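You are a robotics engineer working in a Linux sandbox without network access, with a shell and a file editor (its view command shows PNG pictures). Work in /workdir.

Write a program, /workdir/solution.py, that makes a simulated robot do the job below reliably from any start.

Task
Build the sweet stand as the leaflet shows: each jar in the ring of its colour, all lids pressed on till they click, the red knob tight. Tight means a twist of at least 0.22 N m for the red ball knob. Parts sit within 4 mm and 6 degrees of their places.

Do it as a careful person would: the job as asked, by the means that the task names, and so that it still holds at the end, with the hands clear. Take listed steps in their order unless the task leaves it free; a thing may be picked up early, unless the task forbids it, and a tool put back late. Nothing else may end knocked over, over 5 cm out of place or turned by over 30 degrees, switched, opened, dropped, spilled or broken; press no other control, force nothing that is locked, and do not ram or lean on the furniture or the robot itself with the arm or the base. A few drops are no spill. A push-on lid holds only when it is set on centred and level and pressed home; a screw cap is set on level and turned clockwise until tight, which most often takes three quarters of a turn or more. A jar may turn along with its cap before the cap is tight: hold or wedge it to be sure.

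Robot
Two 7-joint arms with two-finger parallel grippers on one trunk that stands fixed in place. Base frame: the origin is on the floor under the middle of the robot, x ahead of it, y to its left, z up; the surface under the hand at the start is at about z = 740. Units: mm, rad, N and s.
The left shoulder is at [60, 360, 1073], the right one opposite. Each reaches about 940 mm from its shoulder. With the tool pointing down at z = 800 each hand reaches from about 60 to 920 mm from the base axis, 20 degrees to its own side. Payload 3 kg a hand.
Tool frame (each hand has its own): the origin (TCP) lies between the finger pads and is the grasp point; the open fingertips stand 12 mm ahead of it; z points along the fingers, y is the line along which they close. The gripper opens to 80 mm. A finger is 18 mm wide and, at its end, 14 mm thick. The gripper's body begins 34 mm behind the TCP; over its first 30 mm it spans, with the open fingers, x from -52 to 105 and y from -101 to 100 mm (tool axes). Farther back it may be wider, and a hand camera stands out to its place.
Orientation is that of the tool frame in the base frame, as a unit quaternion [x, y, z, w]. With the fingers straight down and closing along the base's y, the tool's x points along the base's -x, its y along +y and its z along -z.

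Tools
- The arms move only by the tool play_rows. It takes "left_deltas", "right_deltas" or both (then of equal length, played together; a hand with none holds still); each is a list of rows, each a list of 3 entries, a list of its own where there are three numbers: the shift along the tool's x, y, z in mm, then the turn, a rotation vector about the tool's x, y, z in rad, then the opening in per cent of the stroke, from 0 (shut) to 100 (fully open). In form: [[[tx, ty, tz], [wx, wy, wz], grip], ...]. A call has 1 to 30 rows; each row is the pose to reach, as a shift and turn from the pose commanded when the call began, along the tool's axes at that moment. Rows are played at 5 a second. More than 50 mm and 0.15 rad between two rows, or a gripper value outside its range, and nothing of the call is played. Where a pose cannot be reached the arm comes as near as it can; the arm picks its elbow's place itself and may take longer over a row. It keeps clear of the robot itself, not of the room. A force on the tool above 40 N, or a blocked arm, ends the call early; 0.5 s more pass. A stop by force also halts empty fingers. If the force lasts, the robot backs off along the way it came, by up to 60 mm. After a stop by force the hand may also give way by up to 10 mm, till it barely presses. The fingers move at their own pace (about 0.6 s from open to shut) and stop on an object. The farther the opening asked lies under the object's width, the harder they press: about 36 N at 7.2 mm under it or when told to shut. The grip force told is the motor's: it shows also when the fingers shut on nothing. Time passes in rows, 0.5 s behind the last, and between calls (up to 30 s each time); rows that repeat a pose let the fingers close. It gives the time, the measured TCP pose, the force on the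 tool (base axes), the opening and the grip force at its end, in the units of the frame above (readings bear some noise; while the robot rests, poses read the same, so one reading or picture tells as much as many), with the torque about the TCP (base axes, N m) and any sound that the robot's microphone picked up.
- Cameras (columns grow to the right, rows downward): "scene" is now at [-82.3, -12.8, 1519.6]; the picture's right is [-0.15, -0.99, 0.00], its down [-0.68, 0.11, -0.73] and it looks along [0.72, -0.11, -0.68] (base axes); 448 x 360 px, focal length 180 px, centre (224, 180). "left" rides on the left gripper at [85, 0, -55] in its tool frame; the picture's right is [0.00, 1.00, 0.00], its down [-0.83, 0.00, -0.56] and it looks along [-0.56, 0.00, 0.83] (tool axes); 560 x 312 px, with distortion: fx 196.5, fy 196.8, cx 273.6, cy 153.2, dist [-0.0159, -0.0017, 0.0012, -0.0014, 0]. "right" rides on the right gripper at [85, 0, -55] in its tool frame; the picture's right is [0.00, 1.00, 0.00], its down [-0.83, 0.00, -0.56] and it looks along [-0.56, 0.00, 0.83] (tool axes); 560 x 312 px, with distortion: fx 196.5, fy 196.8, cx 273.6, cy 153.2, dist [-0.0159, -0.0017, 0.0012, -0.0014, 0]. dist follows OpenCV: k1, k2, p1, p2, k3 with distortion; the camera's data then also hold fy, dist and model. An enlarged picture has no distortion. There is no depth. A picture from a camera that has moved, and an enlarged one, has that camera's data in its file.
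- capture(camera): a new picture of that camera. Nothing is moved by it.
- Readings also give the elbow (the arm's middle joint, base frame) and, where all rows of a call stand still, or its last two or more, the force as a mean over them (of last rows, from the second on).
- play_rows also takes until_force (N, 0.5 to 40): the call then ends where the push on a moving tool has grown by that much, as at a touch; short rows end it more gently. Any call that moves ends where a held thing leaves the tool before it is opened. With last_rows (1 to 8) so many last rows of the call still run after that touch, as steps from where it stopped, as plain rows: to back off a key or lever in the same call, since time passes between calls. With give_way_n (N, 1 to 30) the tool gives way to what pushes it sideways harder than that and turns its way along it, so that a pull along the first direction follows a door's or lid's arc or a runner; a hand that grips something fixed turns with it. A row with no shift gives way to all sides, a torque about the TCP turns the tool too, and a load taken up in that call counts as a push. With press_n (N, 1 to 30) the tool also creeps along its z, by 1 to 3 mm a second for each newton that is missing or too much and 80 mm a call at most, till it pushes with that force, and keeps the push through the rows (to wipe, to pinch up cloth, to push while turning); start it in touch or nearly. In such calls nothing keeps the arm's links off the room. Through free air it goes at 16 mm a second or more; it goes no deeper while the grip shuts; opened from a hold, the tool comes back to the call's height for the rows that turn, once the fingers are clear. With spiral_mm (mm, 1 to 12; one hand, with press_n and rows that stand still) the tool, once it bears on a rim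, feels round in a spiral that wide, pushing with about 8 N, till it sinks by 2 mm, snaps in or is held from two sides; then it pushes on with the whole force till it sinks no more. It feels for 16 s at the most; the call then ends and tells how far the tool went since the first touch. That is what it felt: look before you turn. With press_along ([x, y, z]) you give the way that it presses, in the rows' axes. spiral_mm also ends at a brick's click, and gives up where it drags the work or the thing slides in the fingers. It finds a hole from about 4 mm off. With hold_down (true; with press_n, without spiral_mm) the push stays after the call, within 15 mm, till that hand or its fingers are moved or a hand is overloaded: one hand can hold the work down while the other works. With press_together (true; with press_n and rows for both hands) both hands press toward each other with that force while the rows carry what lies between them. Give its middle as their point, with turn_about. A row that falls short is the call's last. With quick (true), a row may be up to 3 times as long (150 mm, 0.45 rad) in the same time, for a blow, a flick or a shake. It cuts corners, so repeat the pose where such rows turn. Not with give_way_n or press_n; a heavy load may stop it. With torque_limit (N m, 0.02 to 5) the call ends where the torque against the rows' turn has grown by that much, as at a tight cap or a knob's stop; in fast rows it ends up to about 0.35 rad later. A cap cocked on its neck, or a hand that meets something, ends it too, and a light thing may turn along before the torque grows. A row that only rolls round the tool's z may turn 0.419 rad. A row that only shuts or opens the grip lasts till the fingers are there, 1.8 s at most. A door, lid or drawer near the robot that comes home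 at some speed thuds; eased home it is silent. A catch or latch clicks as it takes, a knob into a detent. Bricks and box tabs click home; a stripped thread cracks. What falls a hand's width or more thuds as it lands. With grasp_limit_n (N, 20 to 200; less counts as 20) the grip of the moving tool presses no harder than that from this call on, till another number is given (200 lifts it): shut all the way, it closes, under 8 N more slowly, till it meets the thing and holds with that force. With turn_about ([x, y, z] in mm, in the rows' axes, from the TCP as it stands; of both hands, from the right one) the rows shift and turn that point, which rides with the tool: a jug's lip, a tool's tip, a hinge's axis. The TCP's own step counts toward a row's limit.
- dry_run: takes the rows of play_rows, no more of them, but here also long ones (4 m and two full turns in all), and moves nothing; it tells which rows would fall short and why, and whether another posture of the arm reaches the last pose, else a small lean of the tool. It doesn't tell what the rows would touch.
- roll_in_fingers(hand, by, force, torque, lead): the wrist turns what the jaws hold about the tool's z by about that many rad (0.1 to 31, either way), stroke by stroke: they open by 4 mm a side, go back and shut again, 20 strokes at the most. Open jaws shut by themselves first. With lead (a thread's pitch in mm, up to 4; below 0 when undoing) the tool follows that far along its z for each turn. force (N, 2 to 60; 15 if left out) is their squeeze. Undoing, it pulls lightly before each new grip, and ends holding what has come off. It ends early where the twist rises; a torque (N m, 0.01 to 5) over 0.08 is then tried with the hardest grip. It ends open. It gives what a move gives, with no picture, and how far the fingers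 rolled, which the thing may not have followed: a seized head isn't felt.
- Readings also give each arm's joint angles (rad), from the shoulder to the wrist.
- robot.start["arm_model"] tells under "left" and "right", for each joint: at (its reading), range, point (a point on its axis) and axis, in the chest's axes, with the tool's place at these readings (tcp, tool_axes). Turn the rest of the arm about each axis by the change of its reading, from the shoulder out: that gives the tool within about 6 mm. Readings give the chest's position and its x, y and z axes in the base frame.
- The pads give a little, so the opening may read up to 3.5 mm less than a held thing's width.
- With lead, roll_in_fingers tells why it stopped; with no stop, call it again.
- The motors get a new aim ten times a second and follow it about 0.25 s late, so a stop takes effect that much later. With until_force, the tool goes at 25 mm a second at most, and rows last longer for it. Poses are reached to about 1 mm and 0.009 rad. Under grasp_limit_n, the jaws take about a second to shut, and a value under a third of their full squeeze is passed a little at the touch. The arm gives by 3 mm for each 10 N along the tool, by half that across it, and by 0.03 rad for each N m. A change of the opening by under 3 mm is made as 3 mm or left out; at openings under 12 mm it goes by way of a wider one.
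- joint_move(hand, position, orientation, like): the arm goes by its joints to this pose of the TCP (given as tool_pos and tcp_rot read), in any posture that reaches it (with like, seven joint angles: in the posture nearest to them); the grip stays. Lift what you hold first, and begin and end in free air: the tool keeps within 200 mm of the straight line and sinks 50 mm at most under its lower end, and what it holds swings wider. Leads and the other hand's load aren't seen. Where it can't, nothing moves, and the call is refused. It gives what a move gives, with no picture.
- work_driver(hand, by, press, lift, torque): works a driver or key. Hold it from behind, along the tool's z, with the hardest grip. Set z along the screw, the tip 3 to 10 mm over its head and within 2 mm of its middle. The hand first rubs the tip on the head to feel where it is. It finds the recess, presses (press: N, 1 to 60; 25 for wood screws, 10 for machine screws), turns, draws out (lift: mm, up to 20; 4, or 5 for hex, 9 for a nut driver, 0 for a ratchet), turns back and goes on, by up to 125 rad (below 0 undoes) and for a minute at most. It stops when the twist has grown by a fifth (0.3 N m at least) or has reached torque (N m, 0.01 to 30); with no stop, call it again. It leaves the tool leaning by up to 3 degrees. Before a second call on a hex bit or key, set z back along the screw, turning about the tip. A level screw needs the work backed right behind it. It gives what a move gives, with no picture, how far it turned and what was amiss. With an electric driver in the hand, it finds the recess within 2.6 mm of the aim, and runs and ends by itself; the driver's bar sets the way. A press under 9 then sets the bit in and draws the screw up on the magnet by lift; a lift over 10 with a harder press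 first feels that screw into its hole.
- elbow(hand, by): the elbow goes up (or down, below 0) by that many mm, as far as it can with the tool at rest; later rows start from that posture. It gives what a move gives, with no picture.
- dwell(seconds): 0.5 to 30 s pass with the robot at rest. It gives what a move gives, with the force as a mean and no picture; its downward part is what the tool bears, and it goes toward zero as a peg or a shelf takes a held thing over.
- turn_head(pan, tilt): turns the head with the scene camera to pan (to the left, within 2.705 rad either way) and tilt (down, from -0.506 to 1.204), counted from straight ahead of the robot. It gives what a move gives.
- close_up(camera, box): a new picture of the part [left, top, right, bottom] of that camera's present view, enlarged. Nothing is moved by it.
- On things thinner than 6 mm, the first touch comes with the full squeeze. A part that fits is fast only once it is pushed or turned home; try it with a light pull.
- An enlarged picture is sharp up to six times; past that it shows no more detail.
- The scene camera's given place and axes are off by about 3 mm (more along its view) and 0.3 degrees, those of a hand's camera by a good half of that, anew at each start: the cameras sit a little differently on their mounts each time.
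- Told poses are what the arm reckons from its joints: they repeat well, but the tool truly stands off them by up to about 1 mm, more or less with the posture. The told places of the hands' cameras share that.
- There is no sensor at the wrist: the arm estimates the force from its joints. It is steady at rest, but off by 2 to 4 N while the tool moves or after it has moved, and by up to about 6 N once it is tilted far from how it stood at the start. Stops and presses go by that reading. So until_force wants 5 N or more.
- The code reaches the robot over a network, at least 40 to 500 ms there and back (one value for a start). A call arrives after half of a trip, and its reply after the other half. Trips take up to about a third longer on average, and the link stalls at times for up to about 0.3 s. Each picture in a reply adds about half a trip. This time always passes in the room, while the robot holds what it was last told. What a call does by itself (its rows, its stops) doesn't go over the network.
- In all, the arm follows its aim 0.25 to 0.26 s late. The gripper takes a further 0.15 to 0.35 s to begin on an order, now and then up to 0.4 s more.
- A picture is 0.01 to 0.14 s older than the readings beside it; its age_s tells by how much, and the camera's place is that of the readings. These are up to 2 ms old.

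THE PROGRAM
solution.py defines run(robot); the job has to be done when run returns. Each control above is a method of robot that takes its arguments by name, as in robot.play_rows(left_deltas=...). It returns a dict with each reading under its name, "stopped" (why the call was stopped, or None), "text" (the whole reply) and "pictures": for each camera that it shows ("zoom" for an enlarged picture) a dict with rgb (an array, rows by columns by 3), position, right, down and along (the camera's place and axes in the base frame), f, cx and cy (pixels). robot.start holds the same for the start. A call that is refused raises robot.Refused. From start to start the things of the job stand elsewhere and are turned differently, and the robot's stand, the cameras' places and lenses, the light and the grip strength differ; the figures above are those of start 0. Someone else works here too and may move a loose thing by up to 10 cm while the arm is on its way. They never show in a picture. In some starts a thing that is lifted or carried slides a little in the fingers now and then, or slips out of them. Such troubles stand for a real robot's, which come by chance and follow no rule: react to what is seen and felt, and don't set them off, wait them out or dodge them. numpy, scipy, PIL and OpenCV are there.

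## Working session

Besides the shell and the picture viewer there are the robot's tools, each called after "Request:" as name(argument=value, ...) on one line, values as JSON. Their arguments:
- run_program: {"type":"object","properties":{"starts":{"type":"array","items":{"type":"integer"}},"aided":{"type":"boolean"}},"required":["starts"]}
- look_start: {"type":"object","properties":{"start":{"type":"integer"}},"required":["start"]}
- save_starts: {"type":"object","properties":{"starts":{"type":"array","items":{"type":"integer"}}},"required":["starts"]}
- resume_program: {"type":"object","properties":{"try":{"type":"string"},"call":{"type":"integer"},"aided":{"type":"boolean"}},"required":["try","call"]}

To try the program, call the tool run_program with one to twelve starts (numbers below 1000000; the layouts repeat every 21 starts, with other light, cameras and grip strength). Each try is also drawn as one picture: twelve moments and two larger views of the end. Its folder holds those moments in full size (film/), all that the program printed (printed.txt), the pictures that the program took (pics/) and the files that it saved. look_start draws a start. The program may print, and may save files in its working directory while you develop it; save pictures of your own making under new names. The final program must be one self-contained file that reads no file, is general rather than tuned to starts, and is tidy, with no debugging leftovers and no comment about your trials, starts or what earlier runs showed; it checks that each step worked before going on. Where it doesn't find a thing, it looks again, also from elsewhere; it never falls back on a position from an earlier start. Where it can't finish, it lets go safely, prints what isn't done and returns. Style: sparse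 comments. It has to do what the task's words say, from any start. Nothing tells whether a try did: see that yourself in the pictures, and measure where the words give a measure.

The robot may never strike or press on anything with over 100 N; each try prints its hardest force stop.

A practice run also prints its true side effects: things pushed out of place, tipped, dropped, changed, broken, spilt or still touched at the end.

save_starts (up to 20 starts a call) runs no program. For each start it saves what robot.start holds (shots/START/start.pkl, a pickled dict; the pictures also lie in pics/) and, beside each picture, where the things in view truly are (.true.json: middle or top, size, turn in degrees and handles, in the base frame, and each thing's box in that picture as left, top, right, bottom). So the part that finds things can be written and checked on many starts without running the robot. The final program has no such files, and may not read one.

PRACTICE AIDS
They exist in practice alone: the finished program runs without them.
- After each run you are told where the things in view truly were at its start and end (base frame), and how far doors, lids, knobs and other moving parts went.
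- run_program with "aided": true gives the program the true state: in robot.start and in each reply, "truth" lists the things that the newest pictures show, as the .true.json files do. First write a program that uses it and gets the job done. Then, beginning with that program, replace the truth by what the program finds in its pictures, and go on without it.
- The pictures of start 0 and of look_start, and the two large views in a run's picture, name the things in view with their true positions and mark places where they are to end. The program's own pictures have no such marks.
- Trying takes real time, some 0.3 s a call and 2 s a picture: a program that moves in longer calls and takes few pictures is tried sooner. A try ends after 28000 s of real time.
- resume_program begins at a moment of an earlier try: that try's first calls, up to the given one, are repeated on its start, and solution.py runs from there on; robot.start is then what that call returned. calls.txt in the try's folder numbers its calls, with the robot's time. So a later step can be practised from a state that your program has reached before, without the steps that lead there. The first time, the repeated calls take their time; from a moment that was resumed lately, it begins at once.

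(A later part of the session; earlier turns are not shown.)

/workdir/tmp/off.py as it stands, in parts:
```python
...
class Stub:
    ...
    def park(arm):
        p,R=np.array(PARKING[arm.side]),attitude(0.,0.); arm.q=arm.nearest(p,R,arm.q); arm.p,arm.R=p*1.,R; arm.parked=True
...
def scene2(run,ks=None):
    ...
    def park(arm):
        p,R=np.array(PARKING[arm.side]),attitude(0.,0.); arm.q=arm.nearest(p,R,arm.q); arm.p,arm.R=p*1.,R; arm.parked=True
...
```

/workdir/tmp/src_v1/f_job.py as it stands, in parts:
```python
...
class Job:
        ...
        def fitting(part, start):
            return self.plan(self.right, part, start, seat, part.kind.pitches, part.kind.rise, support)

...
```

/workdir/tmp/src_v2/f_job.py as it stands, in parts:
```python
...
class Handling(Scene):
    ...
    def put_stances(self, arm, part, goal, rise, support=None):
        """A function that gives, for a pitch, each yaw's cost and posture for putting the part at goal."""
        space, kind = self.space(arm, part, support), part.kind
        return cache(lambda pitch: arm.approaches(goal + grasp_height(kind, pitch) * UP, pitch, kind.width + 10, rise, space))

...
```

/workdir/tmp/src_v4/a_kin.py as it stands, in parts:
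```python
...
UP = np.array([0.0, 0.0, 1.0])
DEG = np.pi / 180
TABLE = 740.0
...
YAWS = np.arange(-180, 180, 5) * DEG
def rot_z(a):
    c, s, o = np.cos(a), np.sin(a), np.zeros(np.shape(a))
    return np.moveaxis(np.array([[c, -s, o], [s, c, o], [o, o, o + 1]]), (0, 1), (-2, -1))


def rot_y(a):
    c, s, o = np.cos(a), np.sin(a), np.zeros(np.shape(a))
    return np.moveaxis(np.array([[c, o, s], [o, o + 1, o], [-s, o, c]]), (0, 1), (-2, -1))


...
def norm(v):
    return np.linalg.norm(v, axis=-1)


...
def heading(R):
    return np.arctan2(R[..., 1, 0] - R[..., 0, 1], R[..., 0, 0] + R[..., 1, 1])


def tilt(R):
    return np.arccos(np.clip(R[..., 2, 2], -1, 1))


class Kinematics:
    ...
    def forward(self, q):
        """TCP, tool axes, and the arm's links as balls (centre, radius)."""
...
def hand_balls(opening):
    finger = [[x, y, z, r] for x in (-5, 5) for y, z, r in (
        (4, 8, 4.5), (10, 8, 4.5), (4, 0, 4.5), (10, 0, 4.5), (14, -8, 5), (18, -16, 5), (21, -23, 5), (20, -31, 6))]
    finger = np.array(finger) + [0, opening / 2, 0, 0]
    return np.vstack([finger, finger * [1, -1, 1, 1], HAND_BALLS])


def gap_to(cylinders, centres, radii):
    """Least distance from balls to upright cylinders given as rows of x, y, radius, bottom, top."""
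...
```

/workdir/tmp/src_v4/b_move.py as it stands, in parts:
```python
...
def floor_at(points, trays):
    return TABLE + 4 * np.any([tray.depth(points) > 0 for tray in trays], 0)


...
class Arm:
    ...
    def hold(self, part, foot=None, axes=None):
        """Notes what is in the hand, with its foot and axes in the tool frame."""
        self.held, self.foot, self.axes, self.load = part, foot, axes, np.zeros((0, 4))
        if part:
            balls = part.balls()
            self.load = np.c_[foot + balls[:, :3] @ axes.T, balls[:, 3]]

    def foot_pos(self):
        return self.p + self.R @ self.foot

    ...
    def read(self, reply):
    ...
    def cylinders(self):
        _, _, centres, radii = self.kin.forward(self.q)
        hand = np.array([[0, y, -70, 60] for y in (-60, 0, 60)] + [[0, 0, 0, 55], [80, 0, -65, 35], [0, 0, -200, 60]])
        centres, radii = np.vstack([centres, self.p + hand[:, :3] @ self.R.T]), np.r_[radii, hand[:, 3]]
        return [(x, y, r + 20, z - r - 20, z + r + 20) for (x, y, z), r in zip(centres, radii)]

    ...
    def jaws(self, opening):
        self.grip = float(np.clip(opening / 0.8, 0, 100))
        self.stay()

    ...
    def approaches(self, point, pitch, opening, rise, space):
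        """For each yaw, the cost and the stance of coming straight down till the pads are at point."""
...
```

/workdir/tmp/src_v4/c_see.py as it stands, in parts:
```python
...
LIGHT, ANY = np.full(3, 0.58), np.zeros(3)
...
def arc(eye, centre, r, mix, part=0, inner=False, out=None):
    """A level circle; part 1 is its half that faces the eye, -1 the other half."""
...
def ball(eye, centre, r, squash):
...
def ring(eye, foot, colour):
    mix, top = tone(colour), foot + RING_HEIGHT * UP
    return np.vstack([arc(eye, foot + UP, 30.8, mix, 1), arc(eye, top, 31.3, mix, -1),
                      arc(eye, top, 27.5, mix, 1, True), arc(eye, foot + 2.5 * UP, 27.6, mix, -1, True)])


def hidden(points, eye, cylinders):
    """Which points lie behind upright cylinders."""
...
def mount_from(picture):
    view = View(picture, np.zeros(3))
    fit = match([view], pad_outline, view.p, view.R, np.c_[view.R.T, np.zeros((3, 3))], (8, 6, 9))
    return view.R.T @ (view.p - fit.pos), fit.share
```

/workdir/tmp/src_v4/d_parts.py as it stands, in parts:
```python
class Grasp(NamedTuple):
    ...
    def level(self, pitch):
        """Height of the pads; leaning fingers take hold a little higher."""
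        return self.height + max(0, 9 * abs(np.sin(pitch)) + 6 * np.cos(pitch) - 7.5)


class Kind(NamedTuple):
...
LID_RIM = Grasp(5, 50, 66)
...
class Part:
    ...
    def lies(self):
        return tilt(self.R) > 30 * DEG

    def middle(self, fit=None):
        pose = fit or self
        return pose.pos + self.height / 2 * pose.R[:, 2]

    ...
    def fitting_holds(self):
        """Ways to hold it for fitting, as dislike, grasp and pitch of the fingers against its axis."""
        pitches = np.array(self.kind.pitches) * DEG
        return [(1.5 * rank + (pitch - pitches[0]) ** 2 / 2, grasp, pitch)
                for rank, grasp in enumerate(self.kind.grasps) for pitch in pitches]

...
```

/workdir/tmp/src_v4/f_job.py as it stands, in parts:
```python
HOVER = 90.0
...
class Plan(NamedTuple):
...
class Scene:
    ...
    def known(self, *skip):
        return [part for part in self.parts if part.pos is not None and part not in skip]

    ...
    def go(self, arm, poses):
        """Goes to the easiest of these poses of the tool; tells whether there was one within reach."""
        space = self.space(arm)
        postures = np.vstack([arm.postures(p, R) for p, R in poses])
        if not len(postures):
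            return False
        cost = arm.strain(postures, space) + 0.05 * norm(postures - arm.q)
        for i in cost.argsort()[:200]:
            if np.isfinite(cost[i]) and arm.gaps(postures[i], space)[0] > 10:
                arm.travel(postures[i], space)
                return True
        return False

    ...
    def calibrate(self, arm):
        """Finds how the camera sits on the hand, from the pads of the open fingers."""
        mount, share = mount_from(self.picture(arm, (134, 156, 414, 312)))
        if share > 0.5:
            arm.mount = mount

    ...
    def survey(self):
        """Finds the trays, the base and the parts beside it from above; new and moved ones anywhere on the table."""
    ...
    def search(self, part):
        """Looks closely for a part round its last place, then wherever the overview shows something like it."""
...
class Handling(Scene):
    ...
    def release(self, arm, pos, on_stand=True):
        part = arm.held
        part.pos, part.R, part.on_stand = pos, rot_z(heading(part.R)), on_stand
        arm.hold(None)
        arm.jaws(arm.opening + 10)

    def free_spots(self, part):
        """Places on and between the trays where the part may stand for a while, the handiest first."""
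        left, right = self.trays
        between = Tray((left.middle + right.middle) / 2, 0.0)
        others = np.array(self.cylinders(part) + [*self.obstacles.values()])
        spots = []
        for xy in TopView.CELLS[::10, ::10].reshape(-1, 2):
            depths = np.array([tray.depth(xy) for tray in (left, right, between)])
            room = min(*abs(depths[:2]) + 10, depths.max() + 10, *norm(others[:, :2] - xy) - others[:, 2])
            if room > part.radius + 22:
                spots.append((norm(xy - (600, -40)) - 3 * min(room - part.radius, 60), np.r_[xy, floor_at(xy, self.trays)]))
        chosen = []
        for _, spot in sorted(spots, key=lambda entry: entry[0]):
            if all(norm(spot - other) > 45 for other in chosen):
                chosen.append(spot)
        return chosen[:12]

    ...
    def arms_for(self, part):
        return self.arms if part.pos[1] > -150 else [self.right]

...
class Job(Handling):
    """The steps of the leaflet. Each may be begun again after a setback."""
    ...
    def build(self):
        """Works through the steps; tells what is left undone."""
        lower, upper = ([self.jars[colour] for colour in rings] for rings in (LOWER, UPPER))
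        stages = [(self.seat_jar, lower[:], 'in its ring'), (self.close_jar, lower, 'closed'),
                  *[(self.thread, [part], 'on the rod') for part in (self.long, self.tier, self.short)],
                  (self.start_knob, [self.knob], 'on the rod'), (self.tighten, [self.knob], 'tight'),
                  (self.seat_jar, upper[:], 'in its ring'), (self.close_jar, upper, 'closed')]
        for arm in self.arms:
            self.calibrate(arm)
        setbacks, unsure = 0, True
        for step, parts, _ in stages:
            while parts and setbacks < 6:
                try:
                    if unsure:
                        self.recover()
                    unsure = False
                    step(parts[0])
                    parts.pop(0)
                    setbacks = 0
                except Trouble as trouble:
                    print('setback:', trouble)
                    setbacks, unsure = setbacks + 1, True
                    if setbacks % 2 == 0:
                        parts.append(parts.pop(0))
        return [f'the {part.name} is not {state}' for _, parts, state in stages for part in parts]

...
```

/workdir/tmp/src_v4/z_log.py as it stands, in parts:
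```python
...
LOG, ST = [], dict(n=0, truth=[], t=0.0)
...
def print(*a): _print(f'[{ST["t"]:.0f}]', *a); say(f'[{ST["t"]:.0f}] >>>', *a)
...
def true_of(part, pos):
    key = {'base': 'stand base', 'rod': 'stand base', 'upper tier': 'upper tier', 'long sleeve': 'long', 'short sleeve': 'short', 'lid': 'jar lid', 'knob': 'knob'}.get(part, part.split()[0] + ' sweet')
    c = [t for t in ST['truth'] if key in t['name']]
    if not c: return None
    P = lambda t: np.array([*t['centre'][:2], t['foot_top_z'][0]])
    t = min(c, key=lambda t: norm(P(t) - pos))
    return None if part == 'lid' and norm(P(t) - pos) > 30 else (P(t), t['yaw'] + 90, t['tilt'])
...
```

View /workdir/tmp/m.png

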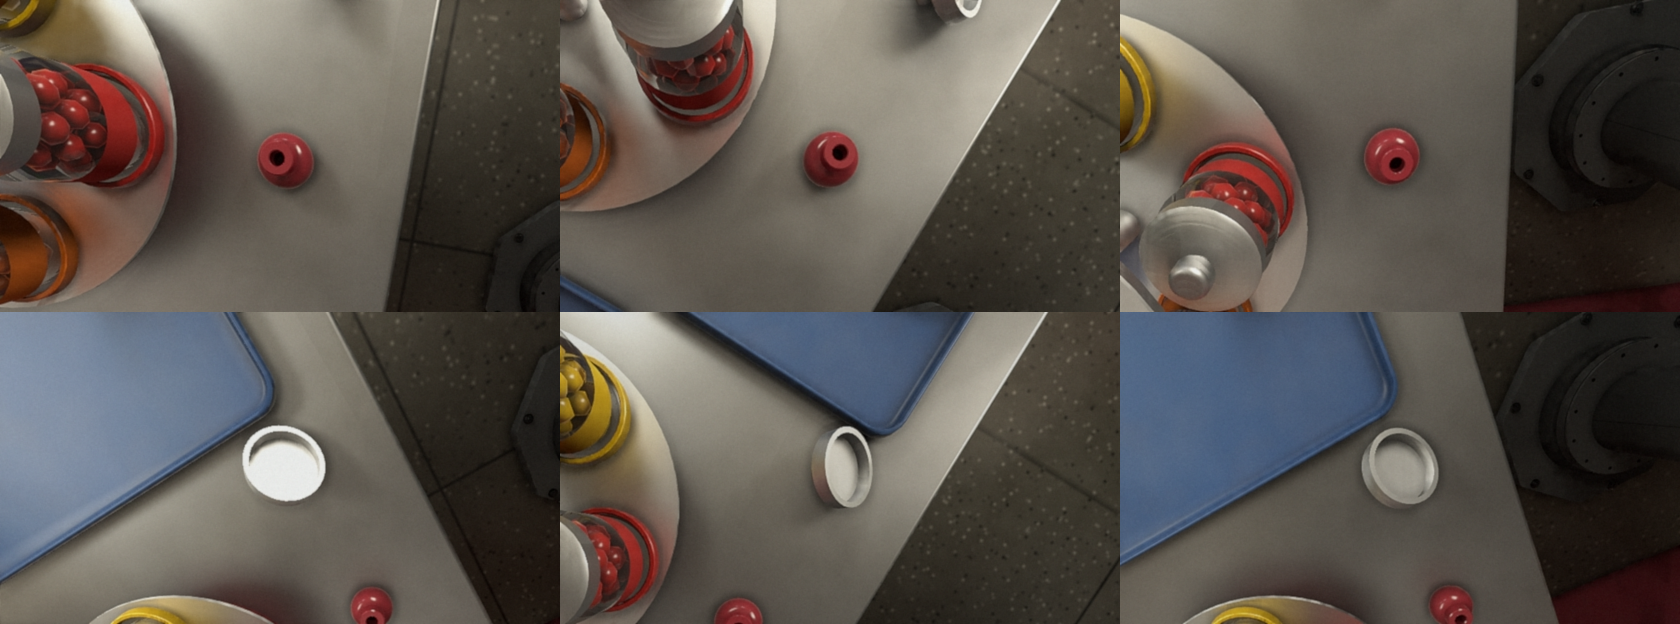

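```bash
cd /workdir; python3 tmp/pt.py <<'E'
@@ b_move.py
<<<<
    def gaps(self, q, space):
====
    def sweep(self, stance, opening, drop):
        """Balls that fill the room which hand and wrist take up when they have come down from a stance."""
        p, R, centres, radii = self.kin.forward(stance.posture)
        hand = hand_balls(opening)
        return np.vstack([p + hand[:, :3] @ R.T, centres]) - drop * UP, np.r_[hand[:, 3], radii + 10]

    def gaps(self, q, space):
>>>>
@@ d_parts.py
<<<<
    rests: tuple = ()  # how it may lie after a fall: tilt, and height of its foot
====
    rests: tuple = ()  # tilts at which it may lie after a fall
>>>>
<<<<
JAR = Kind(((27, 0, 57)
....
BASE = Kind(
====
JAR = Kind(((27, 0, 57), (21.5, 57, 75)), (Grasp(69, 41, 56),), (0, 10, 5, 20, 30, 35), 60, (90, 180), 0.45)
LID = Kind(((25.5, 0, 13), (8, 13, 28)), (Grasp(20.5, 14.6, 34),), (0, 10, 5, 20, 30, 35), 50, (141, 90))
LONG = Kind(((10, 0, 125),), (Grasp(113, 19.4, 40),), (55, 60), 256, (90,))
SHORT = Kind(((10, 0, 60),), (Grasp(37, 19.4, 40), Grasp(47, 19.4, 40)), (0, 10, 20), 100, (90,))
TIER = Kind(((86, 0, 13), (12, 0, 40)), (Grasp(25, 23.7, 42),), (-45, -50, -40), 132)
KNOB = Kind(((16.5, 15, 27), (13, 8, 33), (9, 0, 36)), (Grasp(16, 32, 50), Grasp(21, 32, 50)), (0,), 38, (67, 180))
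>>>>
<<<<
    def relay_holds(self):
....
    def reverse(self):
====
    def relay_holds(self, slant):
        """The same for putting it on the table with its axis at a slant."""
        grasps = [LID_RIM] if self.kind is LID and tilt(self.R) > 70 * DEG else self.kind.grasps
        tilts = (tilt(self.R), -tilt(self.R)) if self.lies() else (0,)
        return [(1.5 * rank + lean ** 2 / 2, grasp, lean + t) for rank, grasp in enumerate(grasps)
                for lean in LEANS for t in tilts if abs(lean + t - np.sign(t) * slant) < 62 * DEG]

    def righted(self):
        """The slant at which it is let go when it is stood up. A lid tips upright by itself; other overturned parts need two goes."""
        if self.kind is LID and tilt(self.R) > 70 * DEG:
            return 52 * DEG
        return 90 * DEG if tilt(self.R) > 135 * DEG else 0.0

    def lift(self, slant):
        """Height of its foot over the level that it touches at a slant."""
        return max(r * np.sin(slant) - z * np.cos(slant) for r, *ends in self.kind.shape for z in ends)

    def foot_over(self, point, axis):
        """Where its foot is when it touches a level with its middle over a point of it."""
        return point - self.height / 2 * axis * [1, 1, 0] + self.lift(np.arccos(min(axis[2], 1))) * UP

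>>>>
<<<<
        for lean, lift in ((0, 0), *self.kind.rests):
            for turn in range(0, 360, 15 if lean or self.kind is TIER else 360):
                R = rot_z(turn * DEG) @ rot_y(lean * DEG)
                yield np.r_[xy - self.height / 2 * R[:2, 2], level + lift], R
====
        for slant in (0, *self.kind.rests):
            for turn in range(0, 360, 15 if slant % 180 or self.kind is TIER else 360):
                R = rot_z(turn * DEG) @ rot_y(slant * DEG)
                yield self.foot_over(np.r_[xy, level], R[:, 2]), R
>>>>
<<<<
            head, neck = ball(eye, 21 * UP, 16.7, 0.935), arc(eye, np.zeros(3), 9, ANY, 1)
            rows = [head[abs(head[:, 0, 2] - 22) < 13], neck[~hidden(neck[:, 0], eye, [(0, 0, 16, 12, 28)])]]
====
            head, neck = ball(eye, 21 * UP, 16.7, 0.935), arc(eye, 0 * UP, 9, ANY, int(eye[2] > 0))
            rows = [head[abs(head[:, 0, 2] - 22) < 13], neck[~hidden(neck[:, 0], eye, [(0, 0, 16, 12, 28)])]]
            rows += [arc(eye, 0 * UP, 4.1, LIGHT, inner=True)] if eye[2] < -50 else []
>>>>
@@ f_job.py
<<<<
TWIST, THREAD_PITCH = 0.38, 1.25
ASLANT = 52 * DEG
====
TWIST, THREAD_PITCH = 0.38, 1.25
EASY_REACH = 920.0
>>>>
<<<<
        mount, share = mount_from(
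====
        arm.jaws(80)
        mount, share = mount_from(
>>>>
<<<<
    def puts(self, arm, part, goal, rise, support=None):
....
    def plan(self
====
    def puts(self, arm, part, goal, rise, support=None, slant=0.0):
        """The same for putting the part at goal; one that is laid down is to have its top toward the robot."""
        space = self.space(arm, part, support)

        @cache
        def options(grasp, pitch):
            axis = rot_y(np.sign(pitch) * slant)[:, 2]
            pads = goal + rot_z(YAWS) @ (part.foot_over(0 * UP, axis) + grasp.level(pitch) * axis)
            pads[:, 2] = np.maximum(pads[:, 2], goal[2] + 12.5)
            costs, stances = arm.approaches(pads, pitch - np.sign(pitch) * slant, grasp.width + 10, rise, space)
            if slant > 60 * DEG:
                costs += np.where(np.sign(pitch) * np.cos(YAWS) < -0.9, 0, np.inf)
            return costs, stances

        return options

>>>>
<<<<
    def free_spots(self, part):
        """Places on and between the trays where the part may stand for a while, the handiest first."""
====
    def free_spots(self, radius, *skip):
        """Places on and between the trays where a part may stay for a while, the handiest first."""
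>>>>
<<<<
        others = np.array(self.cylinders(part) + [*self.obstacles.values()])
====
        others = np.array(self.cylinders(*skip) + [*self.obstacles.values()])
>>>>
<<<<
            if room > part.radius + 22:
                spots.append((norm(xy - (600, -40)) - 3 * min(room - part.radius, 60), np.r_[xy, floor_at(xy, self.trays)]))
====
            if room > radius + 22:
                spots.append((norm(xy - (600, -40)) - 3 * min(room - radius, 60), np.r_[xy, floor_at(xy, self.trays)]))
>>>>
<<<<
        foot = spot + part.radius * np.sin(tilt(R @ arm.axes)) * UP
====
        foot = part.foot_over(spot, R @ arm.axes[:, 2])
>>>>
<<<<
        self.release(arm, np.r_[arm.foot_pos()[:2], spot[2]], on_stand=False)
====
        self.release(arm, np.r_[arm.foot_pos()[:2], foot[2]], on_stand=False)
>>>>
<<<<
        part.pos, part.R, part.on_stand = pos, rot_z(heading(part.R)), on_stand
====
        part.pos, part.R, part.on_stand = pos, part.R if part.lies() else rot_z(heading(part.R)), on_stand
>>>>
<<<<
        for spot in self.free_spots(part):
            costs, stances = self.puts(arm, part, spot, HOVER)(grasp, pitch)
====
        slant = tilt(part.R) if abs(pitch) > 65 * DEG else 0.0
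        for spot in self.free_spots(part.span(slant), part):
            costs, stances = self.puts(arm, part, spot, HOVER, slant=slant)(grasp, pitch)
>>>>
<<<<
    def relay(self, part, spots):
....
    def fetch(self
====
    def relay(self, part, slant, suits=None):
        """Puts the part at a slant on the first free spot that suits; tells whether an arm had a way."""
        for arm in self.arms:
            self.park(arm)
        holds, takes = part.relay_holds(slant), {arm: self.takes(arm, part) for arm in self.arms_for(part)}
        takes = {arm: takes[arm] for arm in takes if any(np.isfinite(takes[arm](*hold[1:])[0].min()) for hold in holds)}
        for spot in filter(suits or np.any, self.free_spots(part.span(slant), part) if takes else []):
            for arm in takes:
                plan = self.plan(part, holds, takes[arm], self.puts(arm, part, spot, HOVER, slant=slant))
                if plan:
                    lay = part.lies()
                    self.take(arm, part, plan)
                    self.set_down(arm, spot, plan.put.R)
                    if lay:
                        self.search(part)
                    return True
        return False

    def move_closer(self, part, puts):
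        """Brings the part a step nearer to standing where the right arm can take it for fitting."""
        def handy(spot):
            twin = Part(part.name, part.kind)
            twin.pos, twin.R = spot, self.base.R
            return self.plan(twin, part.fitting_holds(), self.takes(self.right, twin, part), puts)

        if not part.lies():
            return self.relay(part, 0.0, handy)
        for slant in (part.righted(), tilt(part.R)):
            for _ in range(2 if part.kind in (LONG, SHORT) else 1):
                if not slant and self.relay(part, slant, handy) or self.relay(part, slant):
                    return True
                if part.kind in (LONG, SHORT):
                    part.reverse()
        return False

    def clear_way(self, part):
        """Moves one of the loose parts that bar the best way to this one."""
        loose = [other for other in self.known(part) if not other.on_stand and other is not self.tier]
        ways = []
        for arm in self.arms_for(part):
            takes = self.takes(arm, part, *loose)
            for dislike, grasp, pitch in part.relay_holds(part.lies() * tilt(part.R)):
                for cost, stance in zip(*takes(grasp, pitch)):
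                    if np.isfinite(cost):
                        balls = arm.sweep(stance, grasp.opening, part.kind.rise if part.on_stand else HOVER)
                        barring = [other for other in loose if gap_to(other.cylinders(), *balls) < 12]
                        ways.append((dislike + cost + 1.5 * len(barring), barring, balls))
        _, barring, balls = min(ways, key=lambda way: way[0], default=(0, [], None))
        for other in barring:
            def suits(spot):
                return gap_to([(*spot[:2], other.radius, TABLE, spot[2] + other.height)], *balls) > 25

            if self.relay(other, other.righted(), suits):
                return True
        return False

    def draw_in(self, part):
        """Moves a part closer that stands at the end of the arms' reach, while the stand does not yet bar the way."""
        for _ in range(5):
            if part.pos is None or min(norm(part.middle() - arm.kin.shoulder) for arm in self.arms) < EASY_REACH:
                return
            if not self.relay(part, part.righted()) and not self.clear_way(part):
                return

>>>>
<<<<
        for _ in range(5):
            candidates = [part
====
        for _ in range(8):
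            candidates = [part
>>>>
<<<<
        stages = [(self.seat_jar, lower[:], 'in its ring'), (self.close_jar, lower, 'closed'),
====
        stages = [(self.draw_in, [self.knob], 'within reach'),
                  (self.seat_jar, lower[:], 'in its ring'), (self.close_jar, lower, 'closed'),
>>>>
<<<<
                offset = part.middle() - self.base.pos
====
                floor = floor_at(part.pos, self.trays)
                if tilt(part.R) == 0 and part.pos[2] < floor + 8:
                    part.pos[2] = floor
                offset = part.middle() - self.base.pos
>>>>
@@ d_parts.py
<<<<
    def foot_over(self
====
    def span(self, slant):
        """Radius of the room that it needs at a slant."""
        return np.hypot(self.radius, self.height / 2 * np.sin(slant))

    def foot_over(self
>>>>
@@ a_kin.py
<<<<
from itertools import chain
====
>>>>
@@ z_log.py
<<<<
(a[0].name, r, a[0].pos))
====
(a[0].name, round(a[1] / DEG), r, a[0].pos))
>>>>
E
export OPENBLAS_NUM_THREADS=1
cat > tmp/mc.py <<'E'
"""planning only: parts are teleported"""
exec(open('/workdir/tmp/off.py').read())
def stub(job,verbose=True):
    job.trace=[]
    def yp(R): return round(np.arctan2(-R[2, 0], -R[2, 2]) / DEG), round(np.arctan2(-R[0, 1], R[1, 1]) / DEG)
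    def take(arm,part,plan):
        axis = plan.take.R.T @ part.R[:, 2]
        job.axes = Rotation.align_vectors([axis * [1, 0, 1]], [axis])[0].as_matrix() @ plan.take.R.T @ part.R
        job.part=part; job.trace.append(f'{arm.side[0]} {part.name} {yp(plan.take.R)}>{yp(plan.put.R)}')
    def set_down(arm,spot,R):
        p=job.part; R=R@job.axes; t=tilt(R)/DEG; az=np.arctan2(R[1,2],R[0,2])
        t=min((0,*p.kind.rests),key=lambda r:abs(r-t)) if t>60 else 0
        p.R=rot_z(az)@rot_y(t*DEG) if t else rot_z(heading(R)); p.pos=p.foot_over(spot,p.R[:,2]); p.on_stand=False
        job.trace[-1]+=f' @{spot[:2].astype(int).tolist()} t{t} az{az/DEG:.0f}'
    job.take,job.set_down,job.search=take,set_down,lambda p:None
if __name__=='__main__' and sys.argv[0].endswith('mc.py'):
    for run in sys.argv[1:]:
        job=scene2(run); stub(job); t0=time.time()
        job.draw_in(job.knob); print(run,job.trace,job.knob.pos,f'{time.time()-t0:.0f}s')
E
python3 tmp/mc.py 022_start20 022_start29 022_start36
```

```text
patched 5
022_start20 [] [876.76  -9.09 744.  ] 16s
022_start29 ['l green jar (35, 40)>(35, -50) @[660, -300] t0 az1'] [872.71 -10.31 744.  ] 33s
022_start36 [] [849.55 137.81 744.  ] 0s
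```

```bash
cd /workdir; export OPENBLAS_NUM_THREADS=1; cat > tmp/k6.py <<'E'
exec(open('/workdir/tmp/mc.py').read())
job=scene2(sys.argv[1]); stub(job); part=job.knob; self=job
print({p.name:p.pos[:2].round().tolist() for p in job.known()})
print(job.free_spots(27), job.free_spots(17))
loose = [other for other in self.known(part) if not other.on_stand and other is not self.tier]
ways=[]
for arm in self.arms_for(part):
    takes = self.takes(arm, part, *loose)
    for dislike, grasp, pitch in part.relay_holds(part.lies() * tilt(part.R)):
        for y,cost, stance in zip(YAWS,*takes(grasp, pitch)):
            if np.isfinite(cost):
                balls = arm.sweep(stance, grasp.opening, part.kind.rise if part.on_stand else HOVER)
                barring = [other for other in loose if gap_to(other.cylinders(), *balls) < 12]
                ways.append((round(dislike + cost + 1.5 * len(barring),2), arm.side,grasp.height,round(pitch/DEG),round(y/DEG),[b.name for b in barring]))
for w in sorted(ways)[:8]: print(w)
E
python3 tmp/k6.py 022_start20; python3 tmp/k6.py 022_start29
```

```text
{'base': [787.0, -211.0], 'rod': [787.0, -211.0], 'upper tier': [822.0, -571.0], 'long sleeve': [877.0, 220.0], 'short sleeve': [697.0, 154.0], 'knob': [877.0, -9.0], 'red jar': [784.0, 145.0], 'orange jar': [657.0, -9.0], 'yellow jar': [657.0, 68.0], 'green jar': [767.0, -9.0], 'blue jar': [638.0, 173.0], 'purple jar': [869.0, 156.0], 'pink jar': [767.0, 67.0], 'white jar': [768.0, 219.0], 'lid': [622.0, -289.0]}
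[array([ 660., -100.,  740.]), array([860.,  60., 744.])] [array([ 660., -100.,  740.]), array([ 640., -160.,  740.]), array([860.,  60., 744.]), array([700., 220., 744.]), array([ 680., -320.,  740.]), array([ 720., -400.,  744.])]
(np.float64(5.45), 'right', 16, -40, -150, ['orange jar', 'green jar', 'pink jar'])
(np.float64(5.59), 'right', 16, -40, -155, ['orange jar', 'green jar', 'pink jar'])
(np.float64(5.71), 'right', 16, -40, -145, ['orange jar', 'green jar', 'pink jar'])
(np.float64(6.13), 'right', 16, -40, -160, ['orange jar', 'green jar', 'pink jar'])
(np.float64(6.73), 'right', 21, -40, -150, ['orange jar', 'green jar', 'pink jar'])
(np.float64(6.82), 'right', 21, -40, -155, ['orange jar', 'green jar', 'pink jar'])
(np.float64(6.92), 'right', 21, -40, -145, ['orange jar', 'green jar', 'pink jar'])
(np.float64(7.01), 'right', 21, -50, -135, ['green jar', 'pink jar'])
{'base': [788.0, -195.0], 'rod': [788.0, -195.0], 'upper tier': [836.0, -554.0], 'long sleeve': [894.0, 217.0], 'short sleeve': [886.0, 128.0], 'knob': [873.0, -10.0], 'red jar': [796.0, 145.0], 'orange jar': [654.0, 11.0], 'yellow jar': [661.0, 86.0], 'green jar': [763.0, 0.0], 'blue jar': [675.0, 237.0], 'purple jar': [668.0, 162.0], 'pink jar': [770.0, 76.0], 'white jar': [784.0, 227.0], 'lid': [606.0, -236.0]}
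[array([660., -80., 740.]), array([ 660., -300.,  740.]), array([860.,  60., 744.])] [array([660., -80., 740.]), array([720., 120., 744.]), array([ 660., -300.,  740.]), array([860.,  60., 744.]), array([860., 180., 744.]), array([ 640., -400.,  744.]), array([ 900., -300.,  740.])]
(np.float64(5.48), 'right', 16, -40, -140, ['green jar', 'pink jar'])
(np.float64(5.65), 'right', 21, -40, -145, ['green jar', 'pink jar'])
(np.float64(6.18), 'right', 16, -40, -145, ['orange jar', 'green jar', 'pink jar'])
(np.float64(6.24), 'right', 16, -40, -150, ['orange jar', 'green jar', 'pink jar'])
(np.float64(6.34), 'right', 21, -40, -140, ['green jar', 'pink jar'])
(np.float64(6.34), 'right', 21, 35, 25, ['green jar', 'pink jar'])
(np.float64(6.84), 'right', 16, 35, 25, ['orange jar', 'green jar', 'pink jar'])
(np.float64(7.27), 'right', 21, -40, -150, ['orange jar', 'green jar', 'pink jar'])
```

```bash
cd /workdir; export OPENBLAS_NUM_THREADS=1; cat > tmp/k7.py <<'E'
exec(open('/workdir/tmp/mc.py').read())
for seated in (['green','yellow','red'],['green','yellow','red','blue'],['green','yellow','red','orange']):
    job=scene2(sys.argv[1]); stub(job); t0=time.time()
    for c in seated: j=job.jars[c]; j.pos,j.on_stand=job.base.ring(c),True
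    job.draw_in(job.knob); print(seated,job.trace,job.knob.pos,f'{time.time()-t0:.0f}s',flush=True)
E
python3 tmp/k7.py 022_start20 > tmp/o1.txt & python3 tmp/k7.py 022_start29; wait; cat tmp/o1.txt
```

```text
['green', 'yellow', 'red'] ['l pink jar (0, -25)>(0, -75) @[700, 80] t0 az0', 'r knob (-40, -145)>(-40, -160) @[660, -80] t0 az159'] [660. -80. 740.] 24s
['green', 'yellow', 'red', 'blue'] ['l short sleeve (-30, -170)>(-30, -105) @[660, -80] t0 az-6', 'l purple jar (-50, -65)>(-50, 165) @[660, -300] t0 az-142'] [872.71 -10.31 744.  ] 54s
['green', 'yellow', 'red', 'orange'] ['l short sleeve (-30, -170)>(-30, -175) @[660, -80] t0 az-7', 'l pink jar (-50, -115)>(-50, 165) @[660, -300] t0 az-142', 'l knob (-55, 135)>(-55, -120) @[680, 40] t0 az94'] [680.  40. 744.] 49s
['green', 'yellow', 'red'] ['l orange jar (0, -35)>(0, -20) @[660, 80] t0 az0', 'l pink jar (0, -15)>(0, -20) @[740, 100] t0 az0', 'r knob (-40, -150)>(-40, -70) @[660, 0] t0 az-96'] [660.   0. 744.] 37s
['green', 'yellow', 'red', 'blue'] ['l orange jar (0, -35)>(0, -10) @[660, 220] t0 az0'] [876.76  -9.09 744.  ] 30s
['green', 'yellow', 'red', 'orange'] [] [876.76  -9.09 744.  ] 15s
```

```bash
cd /workdir; python3 tmp/pt.py <<'E'
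@@ f_job.py
<<<<
        stages = [(self.draw_in, [self.knob], 'within reach'),
                  (self.seat_jar, lower[:], 'in its ring'), (self.close_jar, lower, 'closed'),
====
        stages = [(self.seat_jar, lower[:3], 'in its ring'), (self.draw_in, [self.knob], 'within reach'),
                  (self.seat_jar, lower[3:], 'in its ring'), (self.close_jar, lower, 'closed'),
>>>>
<<<<
    take: Stance
    put: Stance
====
    take: Stance
    put: Stance
    cost: float
>>>>
<<<<
                best, least = Plan(grasp, grasp.level(pitch), take_stances[i], put_stances[j]), take[i] + put[j] + dislike
====
                least = take[i] + put[j] + dislike
                best = Plan(grasp, grasp.level(pitch), take_stances[i], put_stances[j], least)
>>>>
<<<<
        grasp, height, take, put = plan
====
        grasp, height, take, put, _ = plan
>>>>
<<<<
            for arm in takes:
                plan = self.plan(part, holds, takes[arm], self.puts(arm, part, spot, HOVER, slant=slant))
                if plan:
                    lay = part.lies()
                    self.take(arm, part, plan)
                    self.set_down(arm, spot, plan.put.R)
                    if lay:
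                        self.search(part)
                    return True
        return False
====
            plans = {arm: self.plan(part, holds, takes[arm], self.puts(arm, part, spot, HOVER, slant=slant)) for arm in takes}
            if any(plans.values()):
                arm, lay = min(filter(plans.get, plans), key=lambda arm: plans[arm].cost), part.lies()
                self.take(arm, part, plans[arm])
                self.set_down(arm, spot, plans[arm].put.R)
                if lay:
                    self.search(part)
                return True
        return False
>>>>
@@ c_see.py
<<<<
# Colours are differences
====
# Colours are differences
>>>>
@@ d_parts.py
<<<<
LOWER = {'blue': 36, 'green': -36, 'orange': 108, 'yellow': -108, 'red': 180}
====
LOWER = {'green': -36, 'yellow': -108, 'red': 180, 'blue': 36, 'orange': 108}
>>>>
E
cat > tmp/exp6.py <<'E'

def _run(robot):
    job = Job(robot)
    for arm in job.arms: job.calibrate(arm)
    job.survey()
    print('astray', [p.name for p in job.parts if p.astray or p.pos is None], 'pics', ST['n'])
    seen = {}
    for d in LOG:
        if d['k'] == 'pic':
            for t in d['truth']: seen[t['name'], round(t['centre'][0] / 9), round(t['centre'][1] / 9)] = t
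    ST['truth'] = list(seen.values())
    errs = []
    for p in job.known(job.rod):
        t = true_of(p.name, p.pos)
        if t: errs.append((round(float(norm((p.pos - t[0])[:2])), 1), p.name))
    print(sorted(errs)[::-1][:3], len(errs))
    pickle.dump(dict(parts={i: (p.pos, p.R) for i, p in enumerate(job.parts)}, trays=[tuple(t) for t in job.trays], obstacles=job.obstacles), open('state.pkl', 'wb'))
E
./build.sh log; cat tmp/exp6.py >> solution.py
```

```text
patched 3
 1738 11252 87105 solution.py
```

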